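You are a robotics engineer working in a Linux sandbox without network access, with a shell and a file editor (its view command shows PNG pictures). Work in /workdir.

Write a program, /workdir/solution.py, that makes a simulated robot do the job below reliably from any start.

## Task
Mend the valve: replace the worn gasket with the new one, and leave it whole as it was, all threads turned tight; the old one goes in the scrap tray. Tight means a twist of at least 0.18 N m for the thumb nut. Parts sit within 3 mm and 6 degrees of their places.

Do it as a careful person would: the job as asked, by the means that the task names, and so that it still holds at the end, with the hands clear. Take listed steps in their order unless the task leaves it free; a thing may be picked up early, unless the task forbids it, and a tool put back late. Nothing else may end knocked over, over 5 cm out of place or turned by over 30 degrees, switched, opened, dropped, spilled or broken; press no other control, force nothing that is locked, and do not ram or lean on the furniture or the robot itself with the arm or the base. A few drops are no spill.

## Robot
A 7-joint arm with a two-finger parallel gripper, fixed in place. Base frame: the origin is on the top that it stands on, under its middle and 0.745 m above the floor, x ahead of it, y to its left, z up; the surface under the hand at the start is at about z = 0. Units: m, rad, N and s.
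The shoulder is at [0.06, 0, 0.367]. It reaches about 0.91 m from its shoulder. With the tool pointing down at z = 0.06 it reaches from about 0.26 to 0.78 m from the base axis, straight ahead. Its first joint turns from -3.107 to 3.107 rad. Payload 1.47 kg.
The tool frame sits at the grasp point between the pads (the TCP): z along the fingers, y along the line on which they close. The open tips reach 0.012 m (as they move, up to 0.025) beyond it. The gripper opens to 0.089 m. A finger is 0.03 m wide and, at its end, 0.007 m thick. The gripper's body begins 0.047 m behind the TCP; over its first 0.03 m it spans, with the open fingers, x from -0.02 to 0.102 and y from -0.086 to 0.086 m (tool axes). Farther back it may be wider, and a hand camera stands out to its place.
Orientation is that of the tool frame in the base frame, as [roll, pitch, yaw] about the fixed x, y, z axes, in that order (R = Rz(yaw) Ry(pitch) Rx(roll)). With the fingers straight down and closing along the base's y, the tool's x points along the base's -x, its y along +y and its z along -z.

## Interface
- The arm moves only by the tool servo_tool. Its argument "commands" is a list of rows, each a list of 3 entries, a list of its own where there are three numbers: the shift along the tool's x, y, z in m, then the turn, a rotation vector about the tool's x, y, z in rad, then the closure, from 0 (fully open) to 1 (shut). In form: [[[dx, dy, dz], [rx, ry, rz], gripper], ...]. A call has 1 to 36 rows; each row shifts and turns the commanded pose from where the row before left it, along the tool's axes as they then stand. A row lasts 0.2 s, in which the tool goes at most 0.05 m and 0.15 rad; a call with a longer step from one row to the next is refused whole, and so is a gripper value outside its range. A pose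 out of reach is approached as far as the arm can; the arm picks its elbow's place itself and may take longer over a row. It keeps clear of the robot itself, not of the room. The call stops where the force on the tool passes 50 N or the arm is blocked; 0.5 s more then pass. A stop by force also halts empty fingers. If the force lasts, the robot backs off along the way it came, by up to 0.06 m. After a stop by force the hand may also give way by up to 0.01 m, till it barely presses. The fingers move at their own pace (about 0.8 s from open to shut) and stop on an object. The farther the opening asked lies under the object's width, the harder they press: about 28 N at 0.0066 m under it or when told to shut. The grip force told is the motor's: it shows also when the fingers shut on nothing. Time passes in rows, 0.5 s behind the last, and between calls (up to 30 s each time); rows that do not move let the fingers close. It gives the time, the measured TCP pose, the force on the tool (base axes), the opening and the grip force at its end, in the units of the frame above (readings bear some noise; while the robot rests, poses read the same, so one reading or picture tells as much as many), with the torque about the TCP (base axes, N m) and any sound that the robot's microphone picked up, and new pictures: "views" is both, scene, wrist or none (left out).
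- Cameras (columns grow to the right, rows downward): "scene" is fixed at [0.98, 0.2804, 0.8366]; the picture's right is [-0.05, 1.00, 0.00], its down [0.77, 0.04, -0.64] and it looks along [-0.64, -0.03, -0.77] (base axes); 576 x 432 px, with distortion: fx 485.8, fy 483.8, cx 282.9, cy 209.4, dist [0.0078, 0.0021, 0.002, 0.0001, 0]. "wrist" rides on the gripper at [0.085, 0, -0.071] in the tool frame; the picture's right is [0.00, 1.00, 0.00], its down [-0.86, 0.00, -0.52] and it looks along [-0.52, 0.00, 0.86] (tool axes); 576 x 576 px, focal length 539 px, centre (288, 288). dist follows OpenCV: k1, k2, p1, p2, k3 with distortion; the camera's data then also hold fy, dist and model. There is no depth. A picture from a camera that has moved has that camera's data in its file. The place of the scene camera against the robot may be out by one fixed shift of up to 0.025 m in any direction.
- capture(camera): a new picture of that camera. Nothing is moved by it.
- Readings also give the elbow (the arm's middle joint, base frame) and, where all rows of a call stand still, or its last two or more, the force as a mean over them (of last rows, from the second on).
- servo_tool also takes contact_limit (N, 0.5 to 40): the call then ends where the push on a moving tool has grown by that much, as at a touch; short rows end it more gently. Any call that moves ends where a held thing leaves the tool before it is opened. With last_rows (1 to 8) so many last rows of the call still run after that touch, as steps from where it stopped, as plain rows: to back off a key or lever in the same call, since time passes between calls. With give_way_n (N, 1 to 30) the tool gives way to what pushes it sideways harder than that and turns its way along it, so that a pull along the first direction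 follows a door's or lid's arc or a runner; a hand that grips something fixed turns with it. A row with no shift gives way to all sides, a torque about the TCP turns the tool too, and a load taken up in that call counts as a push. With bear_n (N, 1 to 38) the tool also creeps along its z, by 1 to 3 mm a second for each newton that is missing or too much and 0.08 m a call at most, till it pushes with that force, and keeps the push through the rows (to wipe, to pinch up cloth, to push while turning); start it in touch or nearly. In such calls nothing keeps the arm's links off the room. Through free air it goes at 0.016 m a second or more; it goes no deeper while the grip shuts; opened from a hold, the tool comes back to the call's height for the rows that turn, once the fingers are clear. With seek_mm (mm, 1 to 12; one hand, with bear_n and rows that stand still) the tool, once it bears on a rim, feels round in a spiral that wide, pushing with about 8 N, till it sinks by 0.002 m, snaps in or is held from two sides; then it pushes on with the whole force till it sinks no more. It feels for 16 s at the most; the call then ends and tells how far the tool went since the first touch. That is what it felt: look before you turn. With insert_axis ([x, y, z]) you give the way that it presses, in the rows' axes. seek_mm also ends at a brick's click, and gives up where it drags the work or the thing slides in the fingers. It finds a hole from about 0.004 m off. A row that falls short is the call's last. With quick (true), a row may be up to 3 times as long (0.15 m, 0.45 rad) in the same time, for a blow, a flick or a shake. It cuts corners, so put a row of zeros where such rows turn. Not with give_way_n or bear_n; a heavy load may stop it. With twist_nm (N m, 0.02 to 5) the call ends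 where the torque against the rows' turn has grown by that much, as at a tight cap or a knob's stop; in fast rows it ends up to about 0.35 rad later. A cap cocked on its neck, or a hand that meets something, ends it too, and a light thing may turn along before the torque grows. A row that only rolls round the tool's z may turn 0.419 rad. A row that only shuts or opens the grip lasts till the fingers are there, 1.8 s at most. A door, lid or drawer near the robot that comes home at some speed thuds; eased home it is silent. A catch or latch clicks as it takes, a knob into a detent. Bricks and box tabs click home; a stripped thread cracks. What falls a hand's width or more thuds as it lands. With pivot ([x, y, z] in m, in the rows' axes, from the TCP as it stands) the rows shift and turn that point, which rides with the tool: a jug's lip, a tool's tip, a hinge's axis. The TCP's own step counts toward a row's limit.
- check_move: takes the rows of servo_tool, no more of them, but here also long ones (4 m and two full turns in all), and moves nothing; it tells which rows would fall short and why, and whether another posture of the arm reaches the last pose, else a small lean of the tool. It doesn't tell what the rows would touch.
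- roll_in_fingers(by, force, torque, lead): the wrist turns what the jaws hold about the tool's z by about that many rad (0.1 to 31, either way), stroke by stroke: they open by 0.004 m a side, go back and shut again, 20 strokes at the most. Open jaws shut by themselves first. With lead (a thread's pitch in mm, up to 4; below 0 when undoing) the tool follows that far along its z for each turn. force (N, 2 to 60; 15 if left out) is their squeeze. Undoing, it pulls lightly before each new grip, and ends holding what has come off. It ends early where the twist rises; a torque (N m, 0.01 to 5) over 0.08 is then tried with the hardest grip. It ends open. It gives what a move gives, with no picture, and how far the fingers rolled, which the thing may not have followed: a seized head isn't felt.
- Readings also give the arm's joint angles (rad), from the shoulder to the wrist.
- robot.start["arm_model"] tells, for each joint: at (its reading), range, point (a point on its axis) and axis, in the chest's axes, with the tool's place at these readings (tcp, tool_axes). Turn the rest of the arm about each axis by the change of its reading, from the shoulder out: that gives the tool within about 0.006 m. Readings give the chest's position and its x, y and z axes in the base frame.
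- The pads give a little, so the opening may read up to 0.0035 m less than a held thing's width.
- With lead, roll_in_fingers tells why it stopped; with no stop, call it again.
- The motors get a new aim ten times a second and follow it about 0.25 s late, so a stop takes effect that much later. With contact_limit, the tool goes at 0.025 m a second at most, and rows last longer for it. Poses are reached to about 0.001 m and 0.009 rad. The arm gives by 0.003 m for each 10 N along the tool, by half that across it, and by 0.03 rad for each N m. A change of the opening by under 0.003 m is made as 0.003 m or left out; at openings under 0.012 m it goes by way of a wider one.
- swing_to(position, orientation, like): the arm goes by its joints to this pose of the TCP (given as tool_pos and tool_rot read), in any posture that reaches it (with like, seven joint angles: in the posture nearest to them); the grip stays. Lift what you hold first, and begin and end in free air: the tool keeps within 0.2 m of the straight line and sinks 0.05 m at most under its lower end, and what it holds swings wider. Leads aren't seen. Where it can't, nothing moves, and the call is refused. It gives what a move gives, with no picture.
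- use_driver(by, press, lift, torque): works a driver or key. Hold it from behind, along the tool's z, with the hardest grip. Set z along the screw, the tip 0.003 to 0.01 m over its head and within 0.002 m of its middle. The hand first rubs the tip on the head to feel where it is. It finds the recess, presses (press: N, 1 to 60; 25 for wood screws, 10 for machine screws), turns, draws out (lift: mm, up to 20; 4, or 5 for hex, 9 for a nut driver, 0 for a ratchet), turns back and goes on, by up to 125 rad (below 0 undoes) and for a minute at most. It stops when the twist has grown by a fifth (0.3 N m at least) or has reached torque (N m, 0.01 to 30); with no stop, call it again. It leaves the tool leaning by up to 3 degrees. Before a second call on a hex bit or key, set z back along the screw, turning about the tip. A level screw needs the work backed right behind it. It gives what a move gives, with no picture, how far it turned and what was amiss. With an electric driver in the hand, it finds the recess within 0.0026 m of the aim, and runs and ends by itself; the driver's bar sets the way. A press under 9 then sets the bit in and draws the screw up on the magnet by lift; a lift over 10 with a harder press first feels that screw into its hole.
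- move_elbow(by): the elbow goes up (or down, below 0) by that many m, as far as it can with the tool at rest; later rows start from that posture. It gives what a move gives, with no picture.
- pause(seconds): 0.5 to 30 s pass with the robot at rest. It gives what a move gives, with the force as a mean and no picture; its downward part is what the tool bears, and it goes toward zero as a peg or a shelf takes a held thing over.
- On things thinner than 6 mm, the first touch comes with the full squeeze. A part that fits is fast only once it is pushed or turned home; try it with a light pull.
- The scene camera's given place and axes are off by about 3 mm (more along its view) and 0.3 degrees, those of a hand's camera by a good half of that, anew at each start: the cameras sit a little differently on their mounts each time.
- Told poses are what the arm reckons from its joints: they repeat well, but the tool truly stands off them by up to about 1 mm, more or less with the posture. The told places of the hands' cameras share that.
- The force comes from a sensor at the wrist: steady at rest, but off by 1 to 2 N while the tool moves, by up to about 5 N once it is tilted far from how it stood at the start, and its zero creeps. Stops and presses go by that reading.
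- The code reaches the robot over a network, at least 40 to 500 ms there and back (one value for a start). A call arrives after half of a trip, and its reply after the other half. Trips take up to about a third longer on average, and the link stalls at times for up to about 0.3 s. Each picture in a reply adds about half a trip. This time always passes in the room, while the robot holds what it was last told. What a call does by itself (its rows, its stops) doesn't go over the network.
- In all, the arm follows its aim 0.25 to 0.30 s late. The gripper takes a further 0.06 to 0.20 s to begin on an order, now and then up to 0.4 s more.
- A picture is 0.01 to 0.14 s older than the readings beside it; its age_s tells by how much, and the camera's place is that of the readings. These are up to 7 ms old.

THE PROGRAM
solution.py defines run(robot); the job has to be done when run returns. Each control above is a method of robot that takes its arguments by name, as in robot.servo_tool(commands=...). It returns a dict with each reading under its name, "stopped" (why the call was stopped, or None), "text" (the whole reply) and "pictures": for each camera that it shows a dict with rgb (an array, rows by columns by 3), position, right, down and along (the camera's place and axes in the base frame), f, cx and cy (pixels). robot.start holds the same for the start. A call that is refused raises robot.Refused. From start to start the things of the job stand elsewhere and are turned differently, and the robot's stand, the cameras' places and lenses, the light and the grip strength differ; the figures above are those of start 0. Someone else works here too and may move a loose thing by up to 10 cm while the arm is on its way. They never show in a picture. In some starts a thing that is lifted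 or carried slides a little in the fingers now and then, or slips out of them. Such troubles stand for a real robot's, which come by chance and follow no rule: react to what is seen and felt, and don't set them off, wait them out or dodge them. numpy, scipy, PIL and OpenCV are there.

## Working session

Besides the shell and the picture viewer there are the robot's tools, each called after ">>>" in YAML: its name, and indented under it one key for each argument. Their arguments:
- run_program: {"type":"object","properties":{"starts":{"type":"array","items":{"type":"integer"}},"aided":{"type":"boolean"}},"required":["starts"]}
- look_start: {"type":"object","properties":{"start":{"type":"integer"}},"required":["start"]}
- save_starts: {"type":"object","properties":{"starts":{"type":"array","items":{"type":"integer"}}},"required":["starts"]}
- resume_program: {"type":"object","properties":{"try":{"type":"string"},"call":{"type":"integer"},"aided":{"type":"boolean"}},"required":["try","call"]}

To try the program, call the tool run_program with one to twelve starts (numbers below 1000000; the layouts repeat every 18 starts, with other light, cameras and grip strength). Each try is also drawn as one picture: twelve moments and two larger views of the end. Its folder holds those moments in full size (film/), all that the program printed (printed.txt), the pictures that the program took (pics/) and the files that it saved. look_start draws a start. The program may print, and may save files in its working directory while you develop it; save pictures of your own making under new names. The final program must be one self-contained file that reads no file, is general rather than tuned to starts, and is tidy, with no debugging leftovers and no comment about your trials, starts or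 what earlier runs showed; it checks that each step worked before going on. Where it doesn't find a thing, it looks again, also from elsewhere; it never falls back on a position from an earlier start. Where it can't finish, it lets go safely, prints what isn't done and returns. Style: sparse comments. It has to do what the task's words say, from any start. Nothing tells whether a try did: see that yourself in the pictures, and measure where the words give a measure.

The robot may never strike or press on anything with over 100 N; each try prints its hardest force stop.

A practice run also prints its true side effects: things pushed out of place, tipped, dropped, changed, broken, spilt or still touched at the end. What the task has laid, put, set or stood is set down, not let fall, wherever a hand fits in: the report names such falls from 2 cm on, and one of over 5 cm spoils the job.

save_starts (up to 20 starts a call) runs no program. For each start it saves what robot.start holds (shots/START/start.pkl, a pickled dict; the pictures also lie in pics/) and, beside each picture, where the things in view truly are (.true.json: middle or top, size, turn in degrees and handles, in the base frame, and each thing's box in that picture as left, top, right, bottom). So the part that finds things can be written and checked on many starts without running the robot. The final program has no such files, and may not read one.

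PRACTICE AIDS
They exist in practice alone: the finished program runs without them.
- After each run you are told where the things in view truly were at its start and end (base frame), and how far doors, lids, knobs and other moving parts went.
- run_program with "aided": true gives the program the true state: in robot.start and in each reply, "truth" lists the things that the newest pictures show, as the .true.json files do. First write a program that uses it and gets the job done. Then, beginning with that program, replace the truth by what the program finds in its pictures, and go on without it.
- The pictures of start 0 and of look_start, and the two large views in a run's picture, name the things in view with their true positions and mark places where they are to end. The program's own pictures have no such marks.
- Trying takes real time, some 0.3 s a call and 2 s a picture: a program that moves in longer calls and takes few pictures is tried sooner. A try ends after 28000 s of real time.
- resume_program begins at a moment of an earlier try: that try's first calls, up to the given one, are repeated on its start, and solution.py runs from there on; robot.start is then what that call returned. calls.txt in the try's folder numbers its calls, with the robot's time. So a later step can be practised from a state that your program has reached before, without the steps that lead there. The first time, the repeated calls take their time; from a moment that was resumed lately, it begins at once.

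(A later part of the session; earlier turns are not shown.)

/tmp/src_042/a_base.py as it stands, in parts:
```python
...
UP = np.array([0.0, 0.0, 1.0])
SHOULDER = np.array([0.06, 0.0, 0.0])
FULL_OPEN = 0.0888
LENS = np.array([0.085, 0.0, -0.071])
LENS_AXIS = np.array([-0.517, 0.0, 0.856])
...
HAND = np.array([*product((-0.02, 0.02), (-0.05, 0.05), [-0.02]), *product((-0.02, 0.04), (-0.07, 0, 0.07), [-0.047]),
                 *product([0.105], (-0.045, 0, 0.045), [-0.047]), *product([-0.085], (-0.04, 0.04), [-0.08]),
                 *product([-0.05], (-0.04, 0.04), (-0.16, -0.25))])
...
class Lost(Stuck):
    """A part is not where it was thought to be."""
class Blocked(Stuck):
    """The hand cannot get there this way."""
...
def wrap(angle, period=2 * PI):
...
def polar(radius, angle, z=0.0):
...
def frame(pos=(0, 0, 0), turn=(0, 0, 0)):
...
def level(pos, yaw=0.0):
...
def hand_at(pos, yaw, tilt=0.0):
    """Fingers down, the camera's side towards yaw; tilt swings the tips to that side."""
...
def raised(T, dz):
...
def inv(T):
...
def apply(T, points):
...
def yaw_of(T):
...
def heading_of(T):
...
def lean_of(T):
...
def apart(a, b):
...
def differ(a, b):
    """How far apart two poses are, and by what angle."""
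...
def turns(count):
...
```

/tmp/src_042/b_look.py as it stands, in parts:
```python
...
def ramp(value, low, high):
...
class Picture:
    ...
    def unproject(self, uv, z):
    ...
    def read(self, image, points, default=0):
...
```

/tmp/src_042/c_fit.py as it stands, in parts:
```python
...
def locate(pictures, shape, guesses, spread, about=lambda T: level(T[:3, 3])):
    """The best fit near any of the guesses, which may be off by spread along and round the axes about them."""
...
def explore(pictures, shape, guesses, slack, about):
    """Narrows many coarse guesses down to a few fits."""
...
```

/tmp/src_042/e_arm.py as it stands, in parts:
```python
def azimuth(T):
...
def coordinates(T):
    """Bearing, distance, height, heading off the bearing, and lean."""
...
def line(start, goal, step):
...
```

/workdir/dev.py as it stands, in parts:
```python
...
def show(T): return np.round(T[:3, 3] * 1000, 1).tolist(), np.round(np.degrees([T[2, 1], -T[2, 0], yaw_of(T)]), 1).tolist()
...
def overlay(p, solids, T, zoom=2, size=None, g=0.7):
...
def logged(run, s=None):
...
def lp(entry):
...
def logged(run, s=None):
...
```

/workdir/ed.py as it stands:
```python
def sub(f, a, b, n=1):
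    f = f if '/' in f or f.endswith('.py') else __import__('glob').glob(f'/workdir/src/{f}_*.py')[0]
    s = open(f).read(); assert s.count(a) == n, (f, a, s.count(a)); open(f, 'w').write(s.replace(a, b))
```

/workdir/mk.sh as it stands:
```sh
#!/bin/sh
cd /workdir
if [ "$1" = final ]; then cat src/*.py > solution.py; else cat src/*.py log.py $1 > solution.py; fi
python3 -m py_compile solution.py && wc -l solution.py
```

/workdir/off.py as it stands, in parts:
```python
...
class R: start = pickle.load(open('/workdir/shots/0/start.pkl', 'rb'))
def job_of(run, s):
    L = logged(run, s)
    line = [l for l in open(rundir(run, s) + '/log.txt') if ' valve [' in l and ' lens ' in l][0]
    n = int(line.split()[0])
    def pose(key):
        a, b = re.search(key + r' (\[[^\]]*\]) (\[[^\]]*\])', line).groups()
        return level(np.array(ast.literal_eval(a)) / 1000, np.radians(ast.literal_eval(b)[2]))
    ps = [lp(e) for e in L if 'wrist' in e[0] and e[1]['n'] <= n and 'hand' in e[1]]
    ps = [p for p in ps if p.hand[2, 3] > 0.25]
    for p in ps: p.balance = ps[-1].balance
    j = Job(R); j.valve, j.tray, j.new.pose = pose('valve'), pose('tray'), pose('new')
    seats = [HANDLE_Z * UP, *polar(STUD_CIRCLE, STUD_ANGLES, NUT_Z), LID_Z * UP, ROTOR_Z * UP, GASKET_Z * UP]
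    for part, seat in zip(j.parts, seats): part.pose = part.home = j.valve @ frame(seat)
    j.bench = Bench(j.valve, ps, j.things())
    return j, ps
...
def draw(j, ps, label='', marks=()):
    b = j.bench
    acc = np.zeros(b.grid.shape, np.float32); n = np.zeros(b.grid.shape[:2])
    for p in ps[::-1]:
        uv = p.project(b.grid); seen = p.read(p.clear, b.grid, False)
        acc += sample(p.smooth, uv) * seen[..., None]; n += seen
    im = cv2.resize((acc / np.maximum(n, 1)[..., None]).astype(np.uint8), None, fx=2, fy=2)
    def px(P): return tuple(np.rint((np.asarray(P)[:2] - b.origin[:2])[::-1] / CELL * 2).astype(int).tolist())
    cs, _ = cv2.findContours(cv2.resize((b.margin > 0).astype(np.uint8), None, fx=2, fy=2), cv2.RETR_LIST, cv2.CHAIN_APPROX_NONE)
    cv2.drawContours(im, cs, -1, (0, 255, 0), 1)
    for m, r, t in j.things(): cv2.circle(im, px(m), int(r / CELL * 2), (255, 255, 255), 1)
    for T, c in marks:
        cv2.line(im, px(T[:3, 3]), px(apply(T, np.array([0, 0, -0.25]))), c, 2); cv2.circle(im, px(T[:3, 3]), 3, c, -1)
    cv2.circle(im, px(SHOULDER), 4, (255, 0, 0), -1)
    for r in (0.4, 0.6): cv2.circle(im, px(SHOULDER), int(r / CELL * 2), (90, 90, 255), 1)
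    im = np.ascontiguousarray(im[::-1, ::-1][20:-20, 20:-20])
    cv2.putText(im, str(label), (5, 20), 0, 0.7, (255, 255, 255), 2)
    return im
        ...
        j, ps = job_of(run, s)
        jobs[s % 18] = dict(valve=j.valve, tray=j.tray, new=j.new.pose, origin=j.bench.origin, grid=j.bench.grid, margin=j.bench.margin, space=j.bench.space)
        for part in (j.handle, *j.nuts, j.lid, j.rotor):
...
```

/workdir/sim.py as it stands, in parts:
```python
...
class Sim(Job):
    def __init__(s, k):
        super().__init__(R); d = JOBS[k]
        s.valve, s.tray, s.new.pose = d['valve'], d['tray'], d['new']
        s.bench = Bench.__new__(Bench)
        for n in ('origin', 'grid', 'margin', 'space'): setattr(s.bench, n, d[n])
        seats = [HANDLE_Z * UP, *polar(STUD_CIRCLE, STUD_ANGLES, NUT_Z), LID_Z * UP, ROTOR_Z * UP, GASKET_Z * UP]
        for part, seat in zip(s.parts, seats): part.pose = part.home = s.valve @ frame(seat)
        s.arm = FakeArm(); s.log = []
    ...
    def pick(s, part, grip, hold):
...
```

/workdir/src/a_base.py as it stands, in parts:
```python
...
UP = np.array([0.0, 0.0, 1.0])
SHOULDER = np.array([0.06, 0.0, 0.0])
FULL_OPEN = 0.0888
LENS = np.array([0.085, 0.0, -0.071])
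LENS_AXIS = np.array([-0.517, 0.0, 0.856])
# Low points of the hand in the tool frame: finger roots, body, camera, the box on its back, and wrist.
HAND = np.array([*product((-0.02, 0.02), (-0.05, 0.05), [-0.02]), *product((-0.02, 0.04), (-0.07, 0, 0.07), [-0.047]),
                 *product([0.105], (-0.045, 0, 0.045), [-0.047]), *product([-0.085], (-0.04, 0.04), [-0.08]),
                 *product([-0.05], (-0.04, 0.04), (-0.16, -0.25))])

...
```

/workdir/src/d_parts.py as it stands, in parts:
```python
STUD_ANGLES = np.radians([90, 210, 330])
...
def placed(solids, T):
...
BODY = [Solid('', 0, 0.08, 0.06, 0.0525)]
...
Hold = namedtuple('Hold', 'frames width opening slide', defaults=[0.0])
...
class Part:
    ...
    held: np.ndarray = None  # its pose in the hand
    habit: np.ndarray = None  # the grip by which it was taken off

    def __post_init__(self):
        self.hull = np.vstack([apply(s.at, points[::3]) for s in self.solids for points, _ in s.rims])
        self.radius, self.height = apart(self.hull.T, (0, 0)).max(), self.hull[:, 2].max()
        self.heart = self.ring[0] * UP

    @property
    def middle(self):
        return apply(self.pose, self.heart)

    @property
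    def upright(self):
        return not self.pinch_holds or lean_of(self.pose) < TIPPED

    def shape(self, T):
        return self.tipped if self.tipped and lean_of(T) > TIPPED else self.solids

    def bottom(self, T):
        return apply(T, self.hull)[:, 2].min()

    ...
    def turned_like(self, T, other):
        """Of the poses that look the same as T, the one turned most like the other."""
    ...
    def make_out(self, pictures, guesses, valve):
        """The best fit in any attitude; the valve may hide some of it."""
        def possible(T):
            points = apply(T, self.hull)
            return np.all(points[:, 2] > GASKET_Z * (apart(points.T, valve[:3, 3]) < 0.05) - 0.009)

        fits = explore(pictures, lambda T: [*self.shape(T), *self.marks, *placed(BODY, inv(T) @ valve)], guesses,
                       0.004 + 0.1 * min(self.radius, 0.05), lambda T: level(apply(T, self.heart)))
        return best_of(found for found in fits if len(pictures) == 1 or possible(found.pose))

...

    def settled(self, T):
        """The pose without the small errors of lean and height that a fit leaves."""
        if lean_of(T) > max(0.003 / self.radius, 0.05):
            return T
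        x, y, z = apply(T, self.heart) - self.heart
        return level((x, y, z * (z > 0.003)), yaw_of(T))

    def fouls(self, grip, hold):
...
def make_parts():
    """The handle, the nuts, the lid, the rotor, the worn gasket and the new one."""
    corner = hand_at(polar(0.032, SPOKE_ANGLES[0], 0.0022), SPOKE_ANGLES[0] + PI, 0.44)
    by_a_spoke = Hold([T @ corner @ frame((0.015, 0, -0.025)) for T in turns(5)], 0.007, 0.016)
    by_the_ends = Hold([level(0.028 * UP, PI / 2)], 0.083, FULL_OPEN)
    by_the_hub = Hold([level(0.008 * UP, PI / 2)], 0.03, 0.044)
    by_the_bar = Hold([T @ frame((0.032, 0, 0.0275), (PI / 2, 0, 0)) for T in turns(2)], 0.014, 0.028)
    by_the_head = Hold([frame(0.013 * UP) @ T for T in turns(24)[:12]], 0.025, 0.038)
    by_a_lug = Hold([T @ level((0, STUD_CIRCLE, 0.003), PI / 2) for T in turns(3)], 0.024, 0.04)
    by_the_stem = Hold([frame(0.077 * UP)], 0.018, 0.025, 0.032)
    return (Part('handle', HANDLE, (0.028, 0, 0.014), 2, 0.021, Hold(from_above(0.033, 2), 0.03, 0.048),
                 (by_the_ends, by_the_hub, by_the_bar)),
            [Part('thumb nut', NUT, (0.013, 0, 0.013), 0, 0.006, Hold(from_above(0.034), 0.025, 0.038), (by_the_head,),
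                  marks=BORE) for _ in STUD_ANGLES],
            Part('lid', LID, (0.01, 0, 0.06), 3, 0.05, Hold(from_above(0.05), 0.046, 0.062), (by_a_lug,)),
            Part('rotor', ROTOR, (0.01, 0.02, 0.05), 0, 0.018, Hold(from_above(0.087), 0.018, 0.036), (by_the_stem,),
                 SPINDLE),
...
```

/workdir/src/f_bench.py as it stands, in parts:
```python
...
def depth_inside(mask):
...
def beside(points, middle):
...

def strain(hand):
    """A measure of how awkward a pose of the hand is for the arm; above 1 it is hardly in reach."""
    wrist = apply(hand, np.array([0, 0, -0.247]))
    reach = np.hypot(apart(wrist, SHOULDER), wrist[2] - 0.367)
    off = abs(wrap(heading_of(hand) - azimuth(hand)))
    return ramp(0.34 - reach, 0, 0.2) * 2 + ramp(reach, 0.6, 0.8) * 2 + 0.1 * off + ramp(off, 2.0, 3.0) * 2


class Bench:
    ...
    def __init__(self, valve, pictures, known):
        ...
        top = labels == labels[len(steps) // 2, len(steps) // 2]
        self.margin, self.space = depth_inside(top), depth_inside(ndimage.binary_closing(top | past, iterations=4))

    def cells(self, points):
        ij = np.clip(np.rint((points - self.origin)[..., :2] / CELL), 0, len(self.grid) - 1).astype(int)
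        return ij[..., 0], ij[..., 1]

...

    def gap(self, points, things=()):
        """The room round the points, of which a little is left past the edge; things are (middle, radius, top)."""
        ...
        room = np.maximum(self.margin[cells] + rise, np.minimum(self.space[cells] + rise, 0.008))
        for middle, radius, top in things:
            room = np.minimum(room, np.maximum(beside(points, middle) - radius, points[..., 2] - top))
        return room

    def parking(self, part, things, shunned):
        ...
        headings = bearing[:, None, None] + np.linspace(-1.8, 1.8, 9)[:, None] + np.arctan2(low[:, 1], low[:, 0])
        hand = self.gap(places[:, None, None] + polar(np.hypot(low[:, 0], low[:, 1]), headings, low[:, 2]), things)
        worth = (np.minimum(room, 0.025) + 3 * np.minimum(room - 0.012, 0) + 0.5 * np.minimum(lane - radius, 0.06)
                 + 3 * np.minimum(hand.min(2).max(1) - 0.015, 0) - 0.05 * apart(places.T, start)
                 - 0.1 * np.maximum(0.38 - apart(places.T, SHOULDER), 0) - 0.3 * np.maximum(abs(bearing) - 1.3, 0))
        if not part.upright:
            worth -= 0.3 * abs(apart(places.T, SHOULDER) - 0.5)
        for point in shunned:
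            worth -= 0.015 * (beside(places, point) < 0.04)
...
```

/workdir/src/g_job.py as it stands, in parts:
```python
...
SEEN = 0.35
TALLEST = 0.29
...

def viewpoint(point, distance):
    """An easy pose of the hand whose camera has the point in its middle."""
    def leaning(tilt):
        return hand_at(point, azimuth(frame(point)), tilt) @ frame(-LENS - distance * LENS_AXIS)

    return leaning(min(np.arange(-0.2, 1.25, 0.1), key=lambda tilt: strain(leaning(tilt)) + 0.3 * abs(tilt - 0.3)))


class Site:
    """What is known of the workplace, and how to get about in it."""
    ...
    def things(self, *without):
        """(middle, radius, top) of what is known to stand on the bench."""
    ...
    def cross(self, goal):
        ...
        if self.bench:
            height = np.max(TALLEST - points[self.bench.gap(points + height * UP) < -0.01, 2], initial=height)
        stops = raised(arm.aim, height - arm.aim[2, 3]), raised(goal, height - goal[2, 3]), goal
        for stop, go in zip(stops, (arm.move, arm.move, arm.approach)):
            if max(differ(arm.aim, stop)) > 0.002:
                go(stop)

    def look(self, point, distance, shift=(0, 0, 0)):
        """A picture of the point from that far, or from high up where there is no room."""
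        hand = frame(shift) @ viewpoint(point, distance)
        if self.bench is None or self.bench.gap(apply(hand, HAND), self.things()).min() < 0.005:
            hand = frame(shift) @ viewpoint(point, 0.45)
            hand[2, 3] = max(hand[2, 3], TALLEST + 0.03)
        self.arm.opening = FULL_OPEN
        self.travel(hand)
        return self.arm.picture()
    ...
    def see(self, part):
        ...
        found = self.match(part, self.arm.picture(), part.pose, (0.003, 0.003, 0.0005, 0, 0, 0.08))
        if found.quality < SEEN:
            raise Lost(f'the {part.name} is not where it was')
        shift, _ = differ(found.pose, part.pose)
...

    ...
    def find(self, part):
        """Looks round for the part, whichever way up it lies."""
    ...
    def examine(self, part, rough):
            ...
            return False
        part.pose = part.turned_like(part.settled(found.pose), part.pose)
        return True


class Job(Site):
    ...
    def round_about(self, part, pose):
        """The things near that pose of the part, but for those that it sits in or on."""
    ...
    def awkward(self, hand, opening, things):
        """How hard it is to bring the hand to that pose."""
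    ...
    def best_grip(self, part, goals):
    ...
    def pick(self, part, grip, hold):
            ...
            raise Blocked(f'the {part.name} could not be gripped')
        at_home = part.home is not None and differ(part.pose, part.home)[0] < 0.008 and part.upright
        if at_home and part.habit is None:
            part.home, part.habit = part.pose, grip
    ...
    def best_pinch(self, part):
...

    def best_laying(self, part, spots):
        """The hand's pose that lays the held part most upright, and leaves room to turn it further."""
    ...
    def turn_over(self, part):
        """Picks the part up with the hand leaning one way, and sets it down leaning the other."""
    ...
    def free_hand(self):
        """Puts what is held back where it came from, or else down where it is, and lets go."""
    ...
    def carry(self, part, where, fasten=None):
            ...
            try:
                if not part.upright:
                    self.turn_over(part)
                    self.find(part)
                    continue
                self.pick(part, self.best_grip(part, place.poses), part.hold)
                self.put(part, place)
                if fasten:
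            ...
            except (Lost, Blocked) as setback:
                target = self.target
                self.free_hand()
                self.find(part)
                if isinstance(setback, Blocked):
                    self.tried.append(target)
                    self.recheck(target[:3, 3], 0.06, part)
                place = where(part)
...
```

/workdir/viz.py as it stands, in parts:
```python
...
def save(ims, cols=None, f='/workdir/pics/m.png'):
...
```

```bash
cd /workdir && cat > /tmp/q.py <<'E'
exec(open('/workdir/off.py').read().split("if __name__")[0])
j, ps = job_of(43, 69)
j.handle.pose = level((0.2227, 0.4099, 0), -2.86)
mid = np.array([0.2527, 0.4903, 0.028])
for shift in polar(0.06, STUD_ANGLES):
    hand = frame(shift) @ viewpoint(mid, 0.28)
    g = j.bench.gap(apply(hand, HAND), j.things()).min()
    print(np.round(coordinates(hand), 2), round(g, 3), np.round(coordinates(frame(shift) @ viewpoint(mid, 0.45)), 2))
L = logged(43, 69)
print([ (i, e[0][-14:], e[1]['n']) for i, e in enumerate(L) if 425 < e[1]['n'] < 445])
ims = [gam(lp(e).rgb, 0.8) for e in L if e[1]['n'] in (433, 437, 440) and 'hand' in e[1]]
save([draw(j, ps, 69, [(hand_at(mid,0), (255,0,0))])] + [cv2.resize(i, (440, 440)) for i in ims], 4)
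E
python3 /tmp/q.py
```

```text
[ 1.23  0.59  0.21 -0.04  0.    0.3  -0.  ] -0.028 [ 1.23  0.63  0.37 -0.03  0.    0.3  -0.  ]
[ 1.27  0.49  0.21 -0.08  0.    0.3  -0.  ] 0.066 [ 1.27  0.53  0.37 -0.07  0.    0.3  -0.  ]
[ 1.08  0.53  0.21  0.11  0.    0.3  -0.  ] -0.021 [ 1.09  0.57  0.37  0.1   0.    0.3  -0.  ]
[(121, '/487_wrist.png', 426), (122, '/489_wrist.png', 428), (123, '/495_wrist.png', 433), (124, '/499_wrist.png', 437), (125, '/502_wrist.png', 440)]
```

View /workdir/pics/m.png

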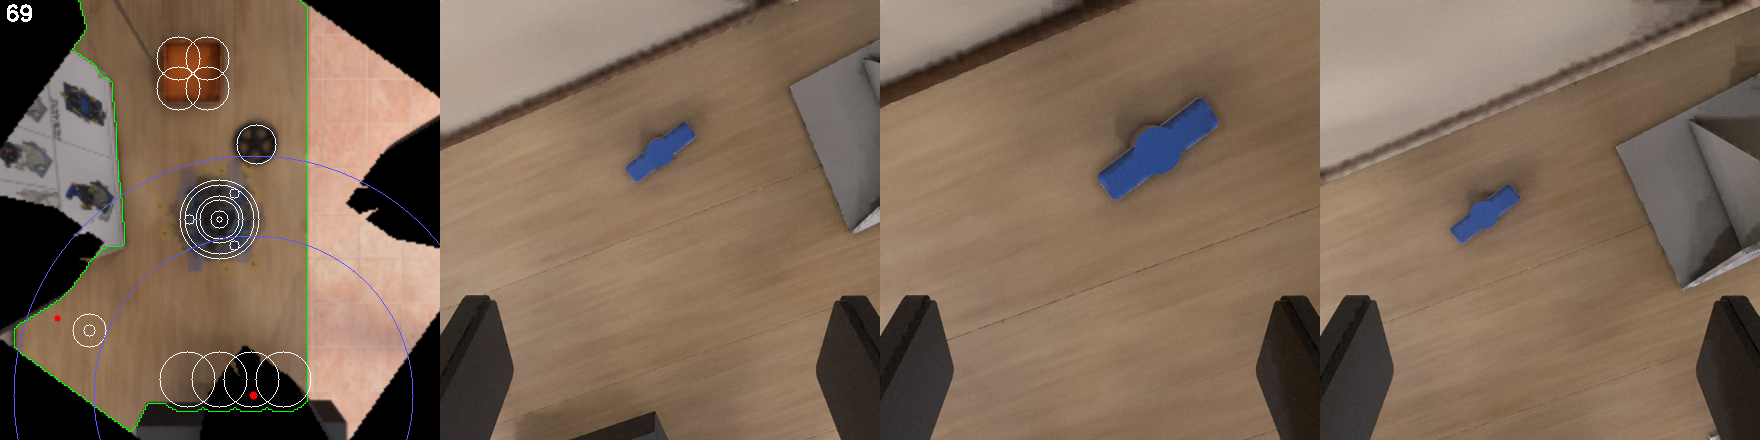

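View /workdir/runs/043_start69/film.png

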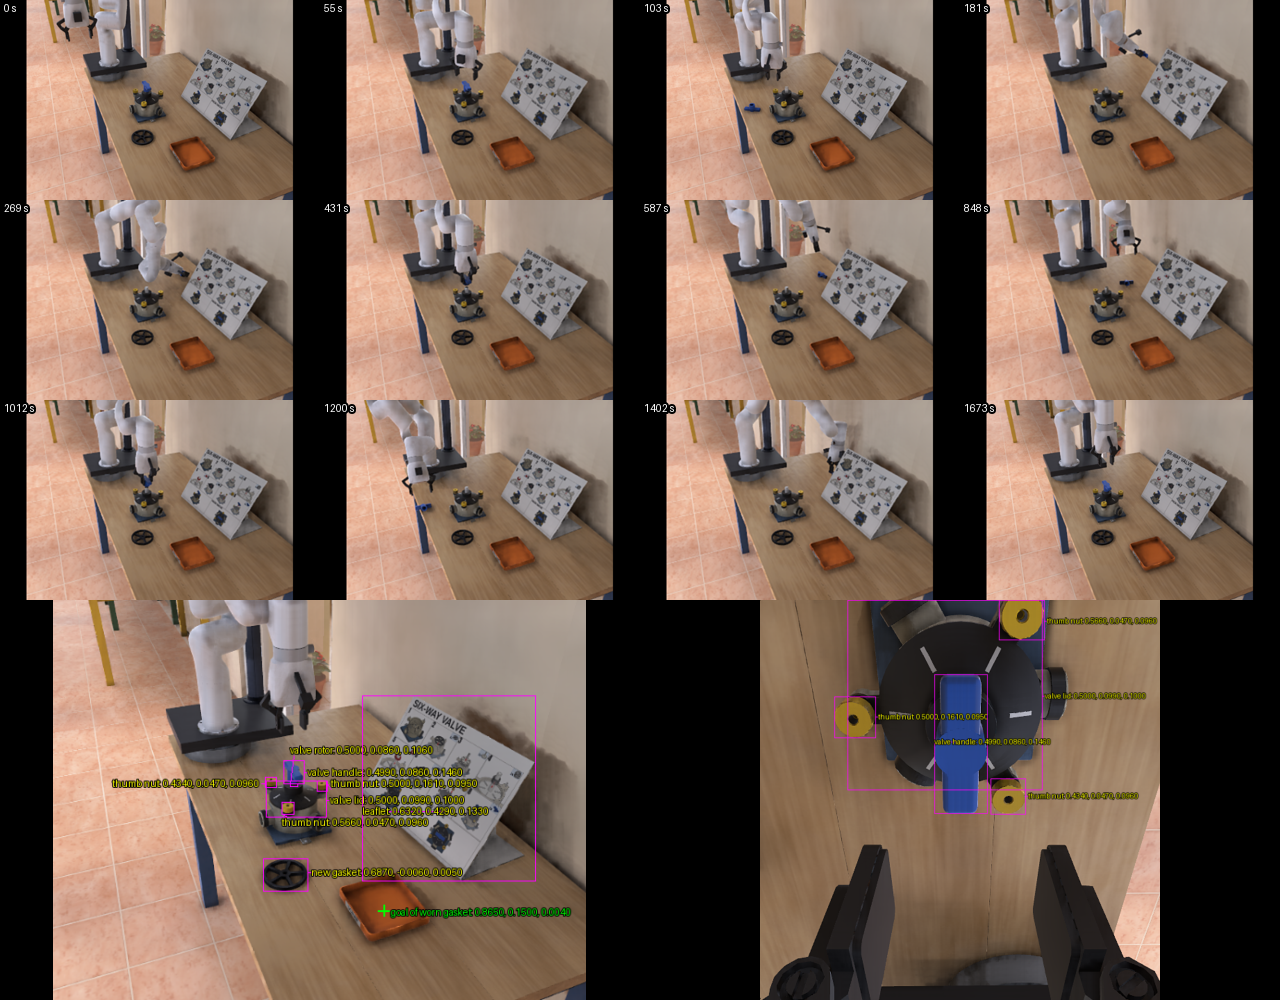

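```bash
cd /workdir
F='grep -v make_out\|examined\|EXAMINE\|seen\ \|recheck'
awk '/CYCLE handle 5/{p=1} p' runs/043_start71/log.txt | grep -v "make_out\|examined\|EXAMINE\|seen \|recheck\|  at " | cut -c1-230 | head -36; echo ======; awk '/CYCLE handle 0/{p=1} p' runs/043_start68/log.txt | grep  "reach\|turned\|found\|RAISE\|TURNOVER" | cut -c1-200 | head -60
```

```text
593 1593.7 CYCLE handle 5
593 1593.7 CARRY handle
593 1593.7   reach handle [ 1.27  0.59  0.03  0.14 -0.    0.   -0.  ] awk 0.02
596 1596.4   see handle #171 [0.84] shift 0.3 [235.9, 567.7, 0.1] [0.2, 0.0, -99.0] | true [0.236, 0.568, 0.018] yaw -99.0 tilt 0 err [-0.1, -0.3, -0.4] dyaw 0.0
598 1599.2   see handle #172 [0.82] shift 0.3 [236.0, 567.5, 0.3] [0.2, 0.0, -98.9] | true [0.236, 0.568, 0.018] yaw -99.0 tilt 0 err [-0.1, -0.5, -0.2] dyaw 0.1
601 1604.1   hand handle #173 [0.76, 0.77] chg [0.1, 0.6, 0.1] [-0.0, 0.0, 0.1] w 0.0299 27.9 | true [0.237, 0.568, 0.018] yaw -99.0 tilt 0 err [-0.4, -0.7, 0.1] dyaw 0.2
604 1611.7     servo_tool {} z 0.1982 F [0.0, 0.4, 0.7] T 0.0 w 0.0421 ['heard: thud'] 
605 1613.0 INJECTED at [227.8, 496.6, 198.0] [0.0, -0.1, -108.9]
605 1613.0 RAISE LOST it slipped out of the fingers
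607 1616.2 FIND handle
617 1636.7   found #176 [0.0, 0.0] [284.0, 573.8, 35.1] [1.3, -0.5, -2.2] lean 179 
617 1636.7 TURNOVER handle
617 1636.7   reach handle [ 1.2   0.62  0.05 -0.42 -0.01  0.5  -0.  ] awk 0.25
620 1664.3   see handle #180 [0.84] shift 0.6 [283.9, 573.7, 34.5] [1.3, -0.5, -2.6] 
622 1667.1   see handle #181 [0.57] shift 0.6 [283.5, 573.8, 34.1] [1.3, -0.5, -3.2] 
625 1671.4   hand handle #182 [0.57, 0.67] chg [0.1, -0.1, -1.1] [-0.2, 0.2, -0.5] w 0.0299 28.4 | true [0.284, 0.575, 0.018] yaw -45.0 tilt 180 err [-0.6, -1.6, -0.3] dyaw 49.2
632 1689.5   turned [234.2, 574.7, 35.9] [-29.9, -0.4, 28.9] lean 149 hand [ 1.27  0.6   0.05  0.83 -0.    1.08  0.  ]
632 1689.5 FIND handle
637 1699.5     servo_tool {} z 0.3954 F [0.2, 0.4, 0.9] T 0.0 w 0.0889 ['out of reach, approached as far as the arm can: row 1 (row 1: the arm is stretched; short by 0.013 m and 0.035 rad)'] 
637 1699.5 RAISE CRAMPED a pose is out of reach
637 1699.5 UNTWIST [1.337, 0.934, -0.353, 0.438, -2.772, -1.33, 2.967] [1.29 0.63 0.4  0.07 0.   0.47 0.  ]
640 1702.3 REFUSED swing_to it found no way there; nothing moved
640 1704.0     servo_tool {} z 0.3695 F [-0.3, 0.5, 0.9] T -0.02 w 0.0889 ['out of reach, approached as far as the arm can: row 4 (row 4: the arm is stretched; short by 0.023 m and 0.035 rad)'] 
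640 1704.0 RAISE CRAMPED a pose is out of reach
645 1715.8   found #183 [0.79] [227.6, 587.2, 36.1] [1.8, -0.3, 48.6] lean 178 
645 1715.8 TURNOVER handle
645 1715.8   reach handle [ 1.28  0.61  0.05  0.79 -0.    0.84 -0.  ] awk 0.08
648 1738.6   see handle #186 [0.98] shift 0.4 [227.9, 586.9, 36.0] [1.8, -0.3, 48.5] 
650 1741.5   see handle #187 [0.79] shift 0.5 [227.9, 586.9, 35.5] [1.8, -0.3, 48.7] 
653 1745.7   hand handle #188 [0.85, 0.9] chg [0.0, 0.0, 1.4] [1.1, -0.1, 0.2] w 0.0299 27.3 | true [0.227, 0.588, 0.018] yaw 29.0 tilt 180 err [0.9, -1.4, -0.9] dyaw 26.0
656 1752.4     servo_tool {} z 0.0724 F [-0.6, 0.5, 0.2] T -0.03 w 0.0299 ['out of reach, approached as far as the arm can: row 7 (row 7: the arm is stretched; short by 0.004 m and 0.105 rad)'] 
656 1752.4 RAISE CRAMPED a pose is out of reach
656 1752.4 UNTWIST LOADED [1.326, 1.478, -0.658, 0.461, -2.206, -1.171, 2.011] [ 1.31  0.62  0.07  0.78 -0.    0.27 -0.  ]
657 1754.9     servo_tool {} z 0.1935 F [0.2, 1.1, 0.5] T 0.01 w 0.0299 ['out of reach, approached as far as the arm can: row 7 (row 7: the arm is stretched; short by 0.029 m and 0.0 rad)'] 
657 1754.9 RAISE CRAMPED a pose is out of reach
659 1757.8 REFUSED swing_to it found no way there; nothing moved
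======
 26   63.8   reach handle [ 1.03  0.32  0.16 -0.25  0.   -0.    0.  ] awk 0.23
 38   93.7 RAISE LOST it slipped out of the fingers
 52  121.4   found #16 [0.16, 0.0] [272.4, 444.8, 37.0] [-0.0, 0.4, 81.8] lean 180 
 52  121.4 TURNOVER handle
 52  121.4   reach handle [ 1.11  0.5   0.05 -1.02  0.01 -0.52 -0.  ] awk 0.10
 67  174.6   turned [268.0, 595.4, 19.7] [-56.0, 0.0, 10.4] lean 102 hand [1.23 0.62 0.03 0.52 0.   0.84 0.  ]
 79  208.0   found #23 [0.97] [267.7, 596.1, 18.9] [-55.7, -0.0, 9.5] lean 104 | true [0.265, 0.613, 0.015] yaw 10.0 tilt 106 err [-0.1, -0.1, -0.2] dyaw -0.5
 79  208.0 TURNOVER handle
 79  208.0   reach handle [ 1.26  0.66  0.03  0.48 -0.   -0.41  0.  ] awk 1.63
 80  227.7     servo_tool {} z 0.1935 F [0.0, 1.1, 0.7] T -0.02 w 0.0887 ['out of reach, approached as far as the arm can: row 10 (row 10: the arm is stretched; short by 0.004 m and 0.052 rad)'] 
 80  227.7 RAISE CRAMPED a pose is out of reach
 81  229.1     servo_tool {} z 0.2061 F [-0.1, 0.8, 0.6] T -0.01 w 0.0887 ['out of reach, approached as far as the arm can: row 2 (row 2: the arm is stretched; short by 0.02 m and 0.0 rad)'] 
 81  229.1 RAISE CRAMPED a pose is out of reach
 84  237.0     servo_tool {} z 0.37 F [-0.3, 1.1, 1.0] T -0.01 w 0.0887 ['out of reach, approached as far as the arm can: row 8 (row 8: the arm is stretched; short by 0.005 m and 0.0 rad)'] 
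 84  237.0 RAISE CRAMPED a pose is out of reach
 86  239.1     servo_tool {} z 0.3757 F [-0.4, 1.2, 0.9] T -0.01 w 0.0887 ['out of reach, approached as far as the arm can: row 2 (row 2: the arm is stretched; short by 0.013 m and 0.0 rad)'] 
 86  239.1 RAISE CRAMPED a pose is out of reach
 87  240.0     servo_tool {} z 0.3773 F [-0.2, 1.2, 0.9] T -0.02 w 0.0887 ['out of reach, approached as far as the arm can: row 1 (row 1: the arm is stretched; short by 0.019 m and 0.0 rad)'] 
 87  240.0 RAISE CRAMPED a pose is out of reach
103  277.7   found #27 [0.97] [267.6, 596.1, 19.7] [-55.4, 0.1, 9.6] lean 105 | true [0.265, 0.613, 0.015] yaw 10.0 tilt 106 err [-0.2, -0.2, 0.2] dyaw -0.4
103  277.7 TURNOVER handle
103  277.7   reach handle [ 1.25  0.64  0.04  0.49  0.   -0.61 -0.  ] awk 2.09
104  295.6     servo_tool {} z 0.1914 F [0.3, 0.9, 0.4] T -0.03 w 0.0444 ['out of reach, approached as far as the arm can: row 10 (row 10: the arm is stretched; short by 0.004 m and 0.087 rad)'] 
104  295.6 RAISE CRAMPED a pose is out of reach
105  296.7     servo_tool {} z 0.2039 F [0.2, 0.8, 0.7] T -0.03 w 0.0444 ['out of reach, approached as far as the arm can: row 2 (row 2: the arm is stretched; short by 0.016 m and 0.0 rad)'] 
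105  296.7 RAISE CRAMPED a pose is out of reach
108  304.3     servo_tool {} z 0.369 F [0.0, 1.4, 1.2] T -0.02 w 0.0444 ['out of reach, approached as far as the arm can: row 8 (row 8: the arm is stretched; short by 0.021 m and 0.052 rad)'] 
108  304.3 RAISE CRAMPED a pose is out of reach
110  306.2     servo_tool {} z 0.3712 F [-0.1, 1.4, 1.3] T -0.03 w 0.0444 ['out of reach, approached as far as the arm can: row 1 (row 1: the arm is stretched; short by 0.005 m and 0.0 rad)'] 
110  306.2 RAISE CRAMPED a pose is out of reach
111  307.7     servo_tool {} z 0.3769 F [-0.2, 1.5, 1.4] T -0.02 w 0.0887 ['out of reach, approached as far as the arm can: row 1 (row 1: the arm is stretched; short by 0.007 m and 0.0 rad)'] 
111  307.7 RAISE CRAMPED a pose is out of reach
126  344.5   found #31 [0.95] [267.9, 596.2, 20.4] [-55.5, -1.0, 8.4] lean 104 | true [0.265, 0.613, 0.015] yaw 10.0 tilt 106 err [0.1, -0.0, 1.1] dyaw -1.6
137  379.7   found #36 [0.02, 0.1] [389.3, 361.1, 0.0] [0.0, -0.0, 6.8] lean 0 | true [0.389, 0.362, 0.005] yaw 151.0 tilt 0 err [0.3, -0.9, -0.5] dyaw -0.2
140  388.7 TURNOVER handle
141  388.7   reach handle [ 1.25  0.65  0.02  0.48 -0.02  0.1  -0.  ] awk 0.61
147  412.1 RAISE LOST the handle is not where it was
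161  448.3   found #44 [0.35, 0.94] [267.8, 596.0, 19.9] [-55.5, -0.6, 8.8] lean 104 | true [0.265, 0.613, 0.015] yaw 10.0 tilt 106 err [0.0, -0.2, 0.6] dyaw -1.2
164  467.5 TURNOVER handle
165  467.5   reach handle [ 1.26  0.66  0.02  0.48 -0.01  0.1  -0.  ] awk 0.52
171  491.2 RAISE LOST the handle is not where it was
185  527.6   found #52 [0.32, 0.96] [267.8, 596.3, 20.2] [-55.3, -1.0, 8.4] lean 105 | true [0.265, 0.613, 0.015] yaw 10.0 tilt 106 err [0.0, -0.1, 0.7] dyaw -1.6
188  548.6 TURNOVER handle
189  548.6   reach handle [ 1.26  0.66  0.02  0.48 -0.02  0.09 -0.  ] awk 0.54
195  572.3 RAISE LOST the handle is not where it was
209  608.7   found #60 [0.32, 0.97] [267.7, 596.0, 19.8] [-55.4, -0.0, 9.4] lean 105 | true [0.265, 0.613, 0.015] yaw 10.0 tilt 106 err [-0.1, -0.3, 0.4] dyaw -0.6
212  628.2 TURNOVER handle
213  628.2   reach handle [ 1.25  0.65  0.02  0.48 -0.    0.09 -0.  ] awk 0.47
219  652.6 RAISE LOST the handle is not where it was
233  689.2   found #68 [0.34, 0.96] [267.6, 596.2, 19.9] [-55.5, -1.1, 8.3] lean 104 | true [0.265, 0.613, 0.015] yaw 10.0 tilt 106 err [-0.1, -0.1, 0.6] dyaw -1.7
236  714.9 TURNOVER handle
237  714.9   reach handle [ 1.26  0.66  0.02  0.48 -0.02  0.1  -0.  ] awk 0.51
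243  739.5 RAISE LOST the handle is not where it was
257  776.1   found #76 [0.33, 0.96] [267.6, 596.0, 20.4] [-55.2, -1.2, 8.3] lean 105 | true [0.265, 0.613, 0.015] yaw 10.0 tilt 106 err [-0.2, -0.3, 0.7] dyaw -1.7
260  800.8 TURNOVER handle
261  800.8   reach handle [ 1.26  0.66  0.02  0.48 -0.02  0.08 -0.  ] awk 0.55
267  825.4 RAISE LOST the handle is not where it was
281  862.2   found #84 [0.35, 0.97] [267.7, 595.8, 19.6] [-55.2, -1.0, 8.4] lean 106 | true [0.265, 0.613, 0.015] yaw 10.0 tilt 106 err [-0.1, -0.6, -0.1] dyaw -1.6
284  887.5 TURNOVER handle
285  887.5   reach handle [ 1.25  0.65  0.02  0.48 -0.02  0.08 -0.  ] awk 0.48
```

```bash
cd /workdir && cat > /tmp/q.py <<'E'
exec(open('/workdir/off.py').read().split("if __name__")[0])
L = logged(43, 68)
h = make_parts()[0]
ims = []
for i in (42, 43):
    e = L[i]; p = lp(e); name, a, (q, T), valve = e[1]['matches'][0]
    print(i, e[1]['n'], q, show(a[0]), show(T))
    ims.append(overlay(p, h.solids, a[0], zoom=1))
L = logged(43, 62)
e = L[68]; ims.append(gam(lp(e).rgb, 0.8)); ims.append(gam(lp(L[70]).rgb, 0.8))
save(ims, 4)
E
python3 /tmp/q.py
```

```text
42 145 0.4239679 ([267.9, 596.2, 20.4], [-55.5, -1.0, 8.4]) ([267.3, 595.9, 20.2], [-55.5, -1.0, 7.4])
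43 147 0.3499737 ([267.3, 595.9, 20.2], [-55.5, -1.0, 7.4]) ([267.1, 596.2, 20.1], [-55.5, -1.0, 6.7])
```

View /workdir/pics/m.png

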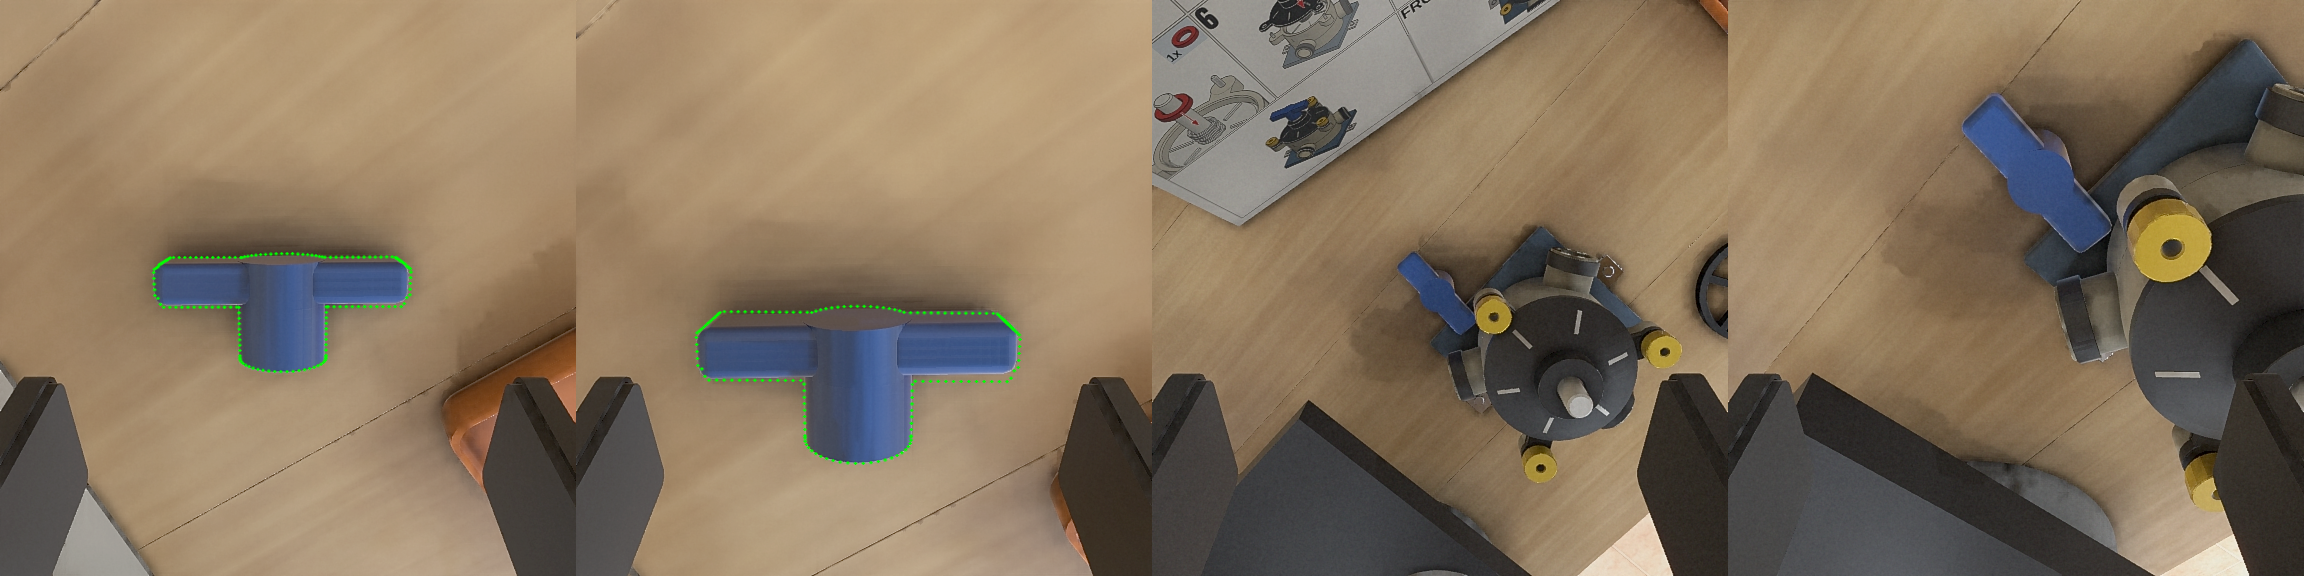

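```bash
cd /workdir && cp -r src /tmp/src_043 && cat > /tmp/e.py <<'E'
import sys; sys.path.append('/workdir')
from ed import sub
# reach
sub('a', "SHOULDER = np.array([0.06, 0.0, 0.0])\n", "SHOULDER = np.array([0.06, 0.0, 0.0])\nSHOULDER_Z = 0.367\nARM_LENGTH = 0.695  # from the shoulder to the wrist, with a little to spare\nWRIST = np.array([0.0, 0.0, -0.247])\n")
sub('a', "*product([-0.05], (-0.04, 0.04), (-0.16, -0.25))])", "*product([-0.05], (-0.04, 0.04), (-0.16, -0.25)), WRIST])")
sub('f', '''def strain(hand):
    """A measure of how awkward a pose of the hand is for the arm; above 1 it is hardly in reach."""
    wrist = apply(hand, np.array([0, 0, -0.247]))
    reach = np.hypot(apart(wrist, SHOULDER), wrist[2] - 0.367)
    off = abs(wrap(heading_of(hand) - azimuth(hand)))
    return ramp(0.34 - reach, 0, 0.2) * 2 + ramp(reach, 0.6, 0.8) * 2 + 0.1 * off + ramp(off, 2.0, 3.0) * 2
''', '''def stretch(wrist):
    reach = np.hypot(beside(wrist, SHOULDER), wrist[..., 2] - SHOULDER_Z)
    return 10 * np.maximum(abs(reach - 0.47) - 0.13, 0) + 150 * np.maximum(reach - ARM_LENGTH, 0)


def strain(hand):
    """A measure of how awkward a pose of the hand is for the arm; above 1 it is hardly in reach."""
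    off = abs(wrap(heading_of(hand) - azimuth(hand)))
    return stretch(apply(hand, WRIST)) + 0.1 * off + 2 * ramp(off, 2.0, 3.0)


def lifted(hand, height):
    """The hand at that height, drawn in a little if the arm is too short for it."""
    rise = height - hand[2, 3]
    x, y, z = apply(hand, WRIST) - SHOULDER + (rise - SHOULDER_Z) * UP
    over = np.hypot(x, y) - np.sqrt(max(ARM_LENGTH ** 2 - z ** 2, 0))
    return frame(polar(-np.clip(over, 0, rise / 4), np.arctan2(y, x), rise)) @ hand
''')
# airspace
sub('f', """        self.margin, self.space = depth_inside(top), depth_inside(ndimage.binary_closing(top | past, iterations=4))
""", """        self.margin, self.space = depth_inside(top), depth_inside(ndimage.binary_closing(top | past, iterations=4))
        hull = cv2.convexHull(cv2.findNonZero(top.astype(np.uint8)))
        hull = cv2.fillConvexPoly(np.zeros(top.shape, np.uint8), hull, 1) > 0
        self.air = depth_inside(hull | past | (beside(self.grid, SHOULDER) < 0.35))
""")
sub('f', """    def gap(self, points, things=()):""", """    def airspace(self, points):
        \"\"\"How far the points lie from where a wall could stand.\"\"\"
        return self.air[self.cells(points)]

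    def gap(self, points, things=()):""")
sub('f', """        for middle, radius, top in things:
            room = np.minimum(room, np.maximum(beside""", """        room = np.minimum(room, self.air[cells])
        for middle, radius, top in things:
            room = np.minimum(room, np.maximum(beside""")
sub('f', """        hand = self.gap(places[:, None, None] + polar(np.hypot(low[:, 0], low[:, 1]), headings, low[:, 2]), things)
        worth = (np.minimum(room, 0.025) + 3 * np.minimum(room - 0.012, 0) + 0.5 * np.minimum(lane - radius, 0.06)
                 + 3 * np.minimum(hand.min(2).max(1) - 0.015, 0) - 0.05 * apart(places.T, start)
                 - 0.1 * np.maximum(0.38 - apart(places.T, SHOULDER), 0) - 0.3 * np.maximum(abs(bearing) - 1.3, 0))
        if not part.upright:
            worth -= 0.3 * abs(apart(places.T, SHOULDER) - 0.5)
""", """        hand = places[:, None, None] + polar(np.hypot(low[:, 0], low[:, 1]), headings, low[:, 2])
        wrists = hand[:, :, len(HAND) - 1::len(HAND)]
        ease = 3 * np.minimum(self.gap(hand, things).min(2) - 0.015, 0) - 0.02 * stretch(wrists).max(2)
        worth = (np.minimum(room, 0.025) + 3 * np.minimum(room - 0.012, 0) + 0.5 * np.minimum(lane - radius, 0.06)
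                 + ease.max(1) - 0.05 * apart(places.T, start)
                 - 0.1 * np.maximum(0.38 - apart(places.T, SHOULDER), 0) - 0.3 * np.maximum(abs(bearing) - 1.3, 0))
""")
sub('g', '''def viewpoint(point, distance):
    """An easy pose of the hand whose camera has the point in its middle."""
    def leaning(tilt):
        return hand_at(point, azimuth(frame(point)), tilt) @ frame(-LENS - distance * LENS_AXIS)

    return leaning(min(np.arange(-0.2, 1.25, 0.1), key=lambda tilt: strain(leaning(tilt)) + 0.3 * abs(tilt - 0.3)))


''', '')
sub('g', """        stops = raised(arm.aim, height - arm.aim[2, 3]), raised(goal, height - goal[2, 3]), goal
        for stop, go in zip(stops, (arm.move, arm.move, arm.approach)):
            if max(differ(arm.aim, stop)) > 0.002:
                go(stop)

    def look(self, point, distance, shift=(0, 0, 0)):
        \"\"\"A picture of the point from that far, or from high up where there is no room.\"\"\"
        hand = frame(shift) @ viewpoint(point, distance)
        if self.bench is None or self.bench.gap(apply(hand, HAND), self.things()).min() < 0.005:
            hand = frame(shift) @ viewpoint(point, 0.45)
            hand[2, 3] = max(hand[2, 3], TALLEST + 0.03)
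        self.arm.opening = FULL_OPEN
""", """        charted = self.bench is not None and self.bench.airspace(points).min() > 0
        stops = lifted(arm.aim, height), lifted(goal, height), goal
        for stop, go in zip(stops, (arm.move, arm.move if charted else arm.approach, arm.approach)):
            if max(differ(arm.aim, stop)) > 0.002:
                go(stop)

    def viewpoint(self, point, distance, shift, lowest=0.0):
        \"\"\"An easy pose of the hand that has the point in view, and how hard it is to take up.\"\"\"
        options = []
        for tilt in np.arange(-0.2, 1.35, 0.1):
            hand = hand_at(point + shift, azimuth(frame(point)), tilt) @ frame(-LENS - distance * LENS_AXIS)
            hand[2, 3] = max(hand[2, 3], lowest)
            air = self.bench.airspace(apply(hand, HAND)).min() if self.bench else np.inf
            options.append((strain(hand) + 0.3 * abs(tilt - 0.3) + 100 * max(0.02 - air, 0), hand))
        return min(options, key=lambda option: option[0])

    def look(self, point, distance, shift=(0, 0, 0)):
        \"\"\"A picture of the point from that far, or from high up where there is no room.\"\"\"
        cost, hand = self.viewpoint(point, distance, shift)
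        if self.bench is None or cost > 3 or self.bench.gap(apply(hand, HAND), self.things()).min() < 0.005:
            cost, hand = self.viewpoint(point, 0.45, shift, TALLEST + 0.03)
        if cost > 3:
            raise Blocked('there is no place to look from')
        self.arm.opening = FULL_OPEN
""")
sub('g', """        if found.quality < SEEN:
            raise Lost(f'the {part.name} is not where it was')""", """        if found.quality < (SEEN if part.upright else 0.7 * SEEN):
            raise Lost(f'the {part.name} is not where it was')""")
# level fit
sub('d', '''    def settled(self, T):
        """The pose without the small errors of lean and height that a fit leaves."""
        if lean_of(T) > max(0.003 / self.radius, 0.05):
            return T
        x, y, z = apply(T, self.heart) - self.heart
        return level((x, y, z * (z > 0.003)), yaw_of(T))
''', '''    def settled(self, pictures, found, valve):
        """The pose found, or a level one if that explains the pictures as well."""
        if lean_of(found.pose) > 0.3:
            return found.pose
        guess = level(apply(found.pose, self.heart) - self.heart, yaw_of(found.pose))
        flat = locate(pictures, self.scenery(valve), [guess], (0.002, 0.002, 0.002, 0, 0, 0.05))
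        if flat.quality < found.quality - 0.06 and lean_of(found.pose) > max(0.003 / self.radius, 0.05):
            return found.pose
        return raised(flat.pose, -flat.pose[2, 3] * (flat.pose[2, 3] < 0.003))
''')
sub('d', """        fits = explore(pictures, lambda T: [*self.shape(T), *self.marks, *placed(BODY, inv(T) @ valve)], guesses,
                       0.004 + 0.1 * min(self.radius, 0.05), lambda T: level(apply(T, self.heart)))
""", """        slack = 0.004 + 0.1 * min(self.radius, 0.05)
        fits = explore(pictures, self.scenery(valve), guesses, slack, lambda T: level(apply(T, self.heart)))
""")
sub('d', """    def bottom(self, T):""", """    def scenery(self, valve):
        \"\"\"Its shape at any pose, with the valve that may hide some of it.\"\"\"
        return lambda T: [*self.shape(T), *self.marks, *placed(BODY, inv(T) @ valve)]

    def bottom(self, T):""")
sub('d', '"""The best fit in any attitude; the valve may hide some of it."""', '"""The best fit in any attitude."""')
sub('g', "part.turned_like(part.settled(found.pose), part.pose)", "part.turned_like(part.settled(pictures, found, self.valve), part.pose)")
# rescue from tight places
sub('d', """    by_the_head = """, """    by_a_wing = Hold([T @ frame((0.032, 0, 0.0275)) for T in turns(2)], 0.021, 0.034)
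    by_the_head = """)
sub('d', "(by_the_ends, by_the_hub, by_the_bar)", "(by_the_ends, by_the_hub, by_the_bar, by_a_wing)")
sub('d', """    def shape(self, T):""", """    @property
    def at_home(self):
        return self.home is not None and differ(self.pose, self.home)[0] < 0.008 and self.upright

    def shape(self, T):""")
sub('g', "        at_home = part.home is not None and differ(part.pose, part.home)[0] < 0.008 and part.upright\n", "        at_home = part.at_home\n")
sub('g', """                if not part.upright:
                    self.turn_over(part)
                    self.find(part)
                    continue
                self.pick(part, self.best_grip(part, place.poses), part.hold)
""", """                grip = self.best_grip(part, place.poses)
                if not part.upright or self.hemmed_in(part, grip):
                    self.turn_over(part)
                    self.find(part)
                    continue
                self.pick(part, grip, part.hold)
""")
sub('g', """                target = self.target
                self.free_hand()
                self.find(part)
                if isinstance(setback, Blocked):
                    self.tried.append(target)
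""", """                target, before, gripped = self.target, part.pose, self.load is not None
                self.free_hand()
                self.find(part)
                if isinstance(setback, Blocked) or not gripped and differ(part.pose, before)[0] < 0.003:
                    self.tried.append(target)
""")
sub('g', """    def best_laying(self, part, spots):""", """    def hemmed_in(self, part, grip):
        \"\"\"Whether the part has to be brought into the open by another grip first.\"\"\"
        here = self.round_about(part, part.pose)
        usual = self.awkward(part.pose @ grip, part.hold.opening, here)
        if usual < 2.5 or part.at_home or not part.pinch_holds:
            return False
        hold, other = self.best_pinch(part)
        return self.awkward(part.pose @ other, hold.opening, here) < usual - 1.5

    def best_laying(self, part, spots):""")
sub('off.py', "space=j.bench.space)", "space=j.bench.space, air=j.bench.air)")
sub('off.py', "    for m, r, t in j.things():", """    cs, _ = cv2.findContours(cv2.resize((b.air > 0).astype(np.uint8), None, fx=2, fy=2), cv2.RETR_LIST, cv2.CHAIN_APPROX_NONE)
    cv2.drawContours(im, cs, -1, (255, 0, 255), 2)
    cv2.line(im, px(apply(j.valve, np.array([-.9, WALL, 0]))), px(apply(j.valve, np.array([.9, WALL, 0]))), (255, 0, 0), 2)
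    for m, r, t in j.things():""")
sub('off.py', "def job_of(", "WALL = 0.565\ndef job_of(")
sub('sim.py', "('origin', 'grid', 'margin', 'space')", "('origin', 'grid', 'margin', 'space', 'air')")
E
python3 /tmp/e.py && ./mk.sh && cat > /tmp/q.py <<'E'
exec(open('/workdir/off.py').read().split("if __name__")[0])
L = logged(43, 69); p = lp(L[124]); q = lp(L[123])
print(p.unproject(np.array([[10., 131.], [290., 22.]]), 0.0), q.unproject(np.array([[10., 185.], [450., 15.]]), 0.0))
E
python3 /tmp/q.py; python3 off.py
```

```text
1674 solution.py
[[0.09304016 0.58731819 0.        ]
 [0.2511958  0.58327775 0.        ]] [[ 2.73738800e-02  5.90292017e-01  0.00000000e+00]
 [ 4.31237482e-01  5.78460653e-01 -5.55111512e-17]]
```

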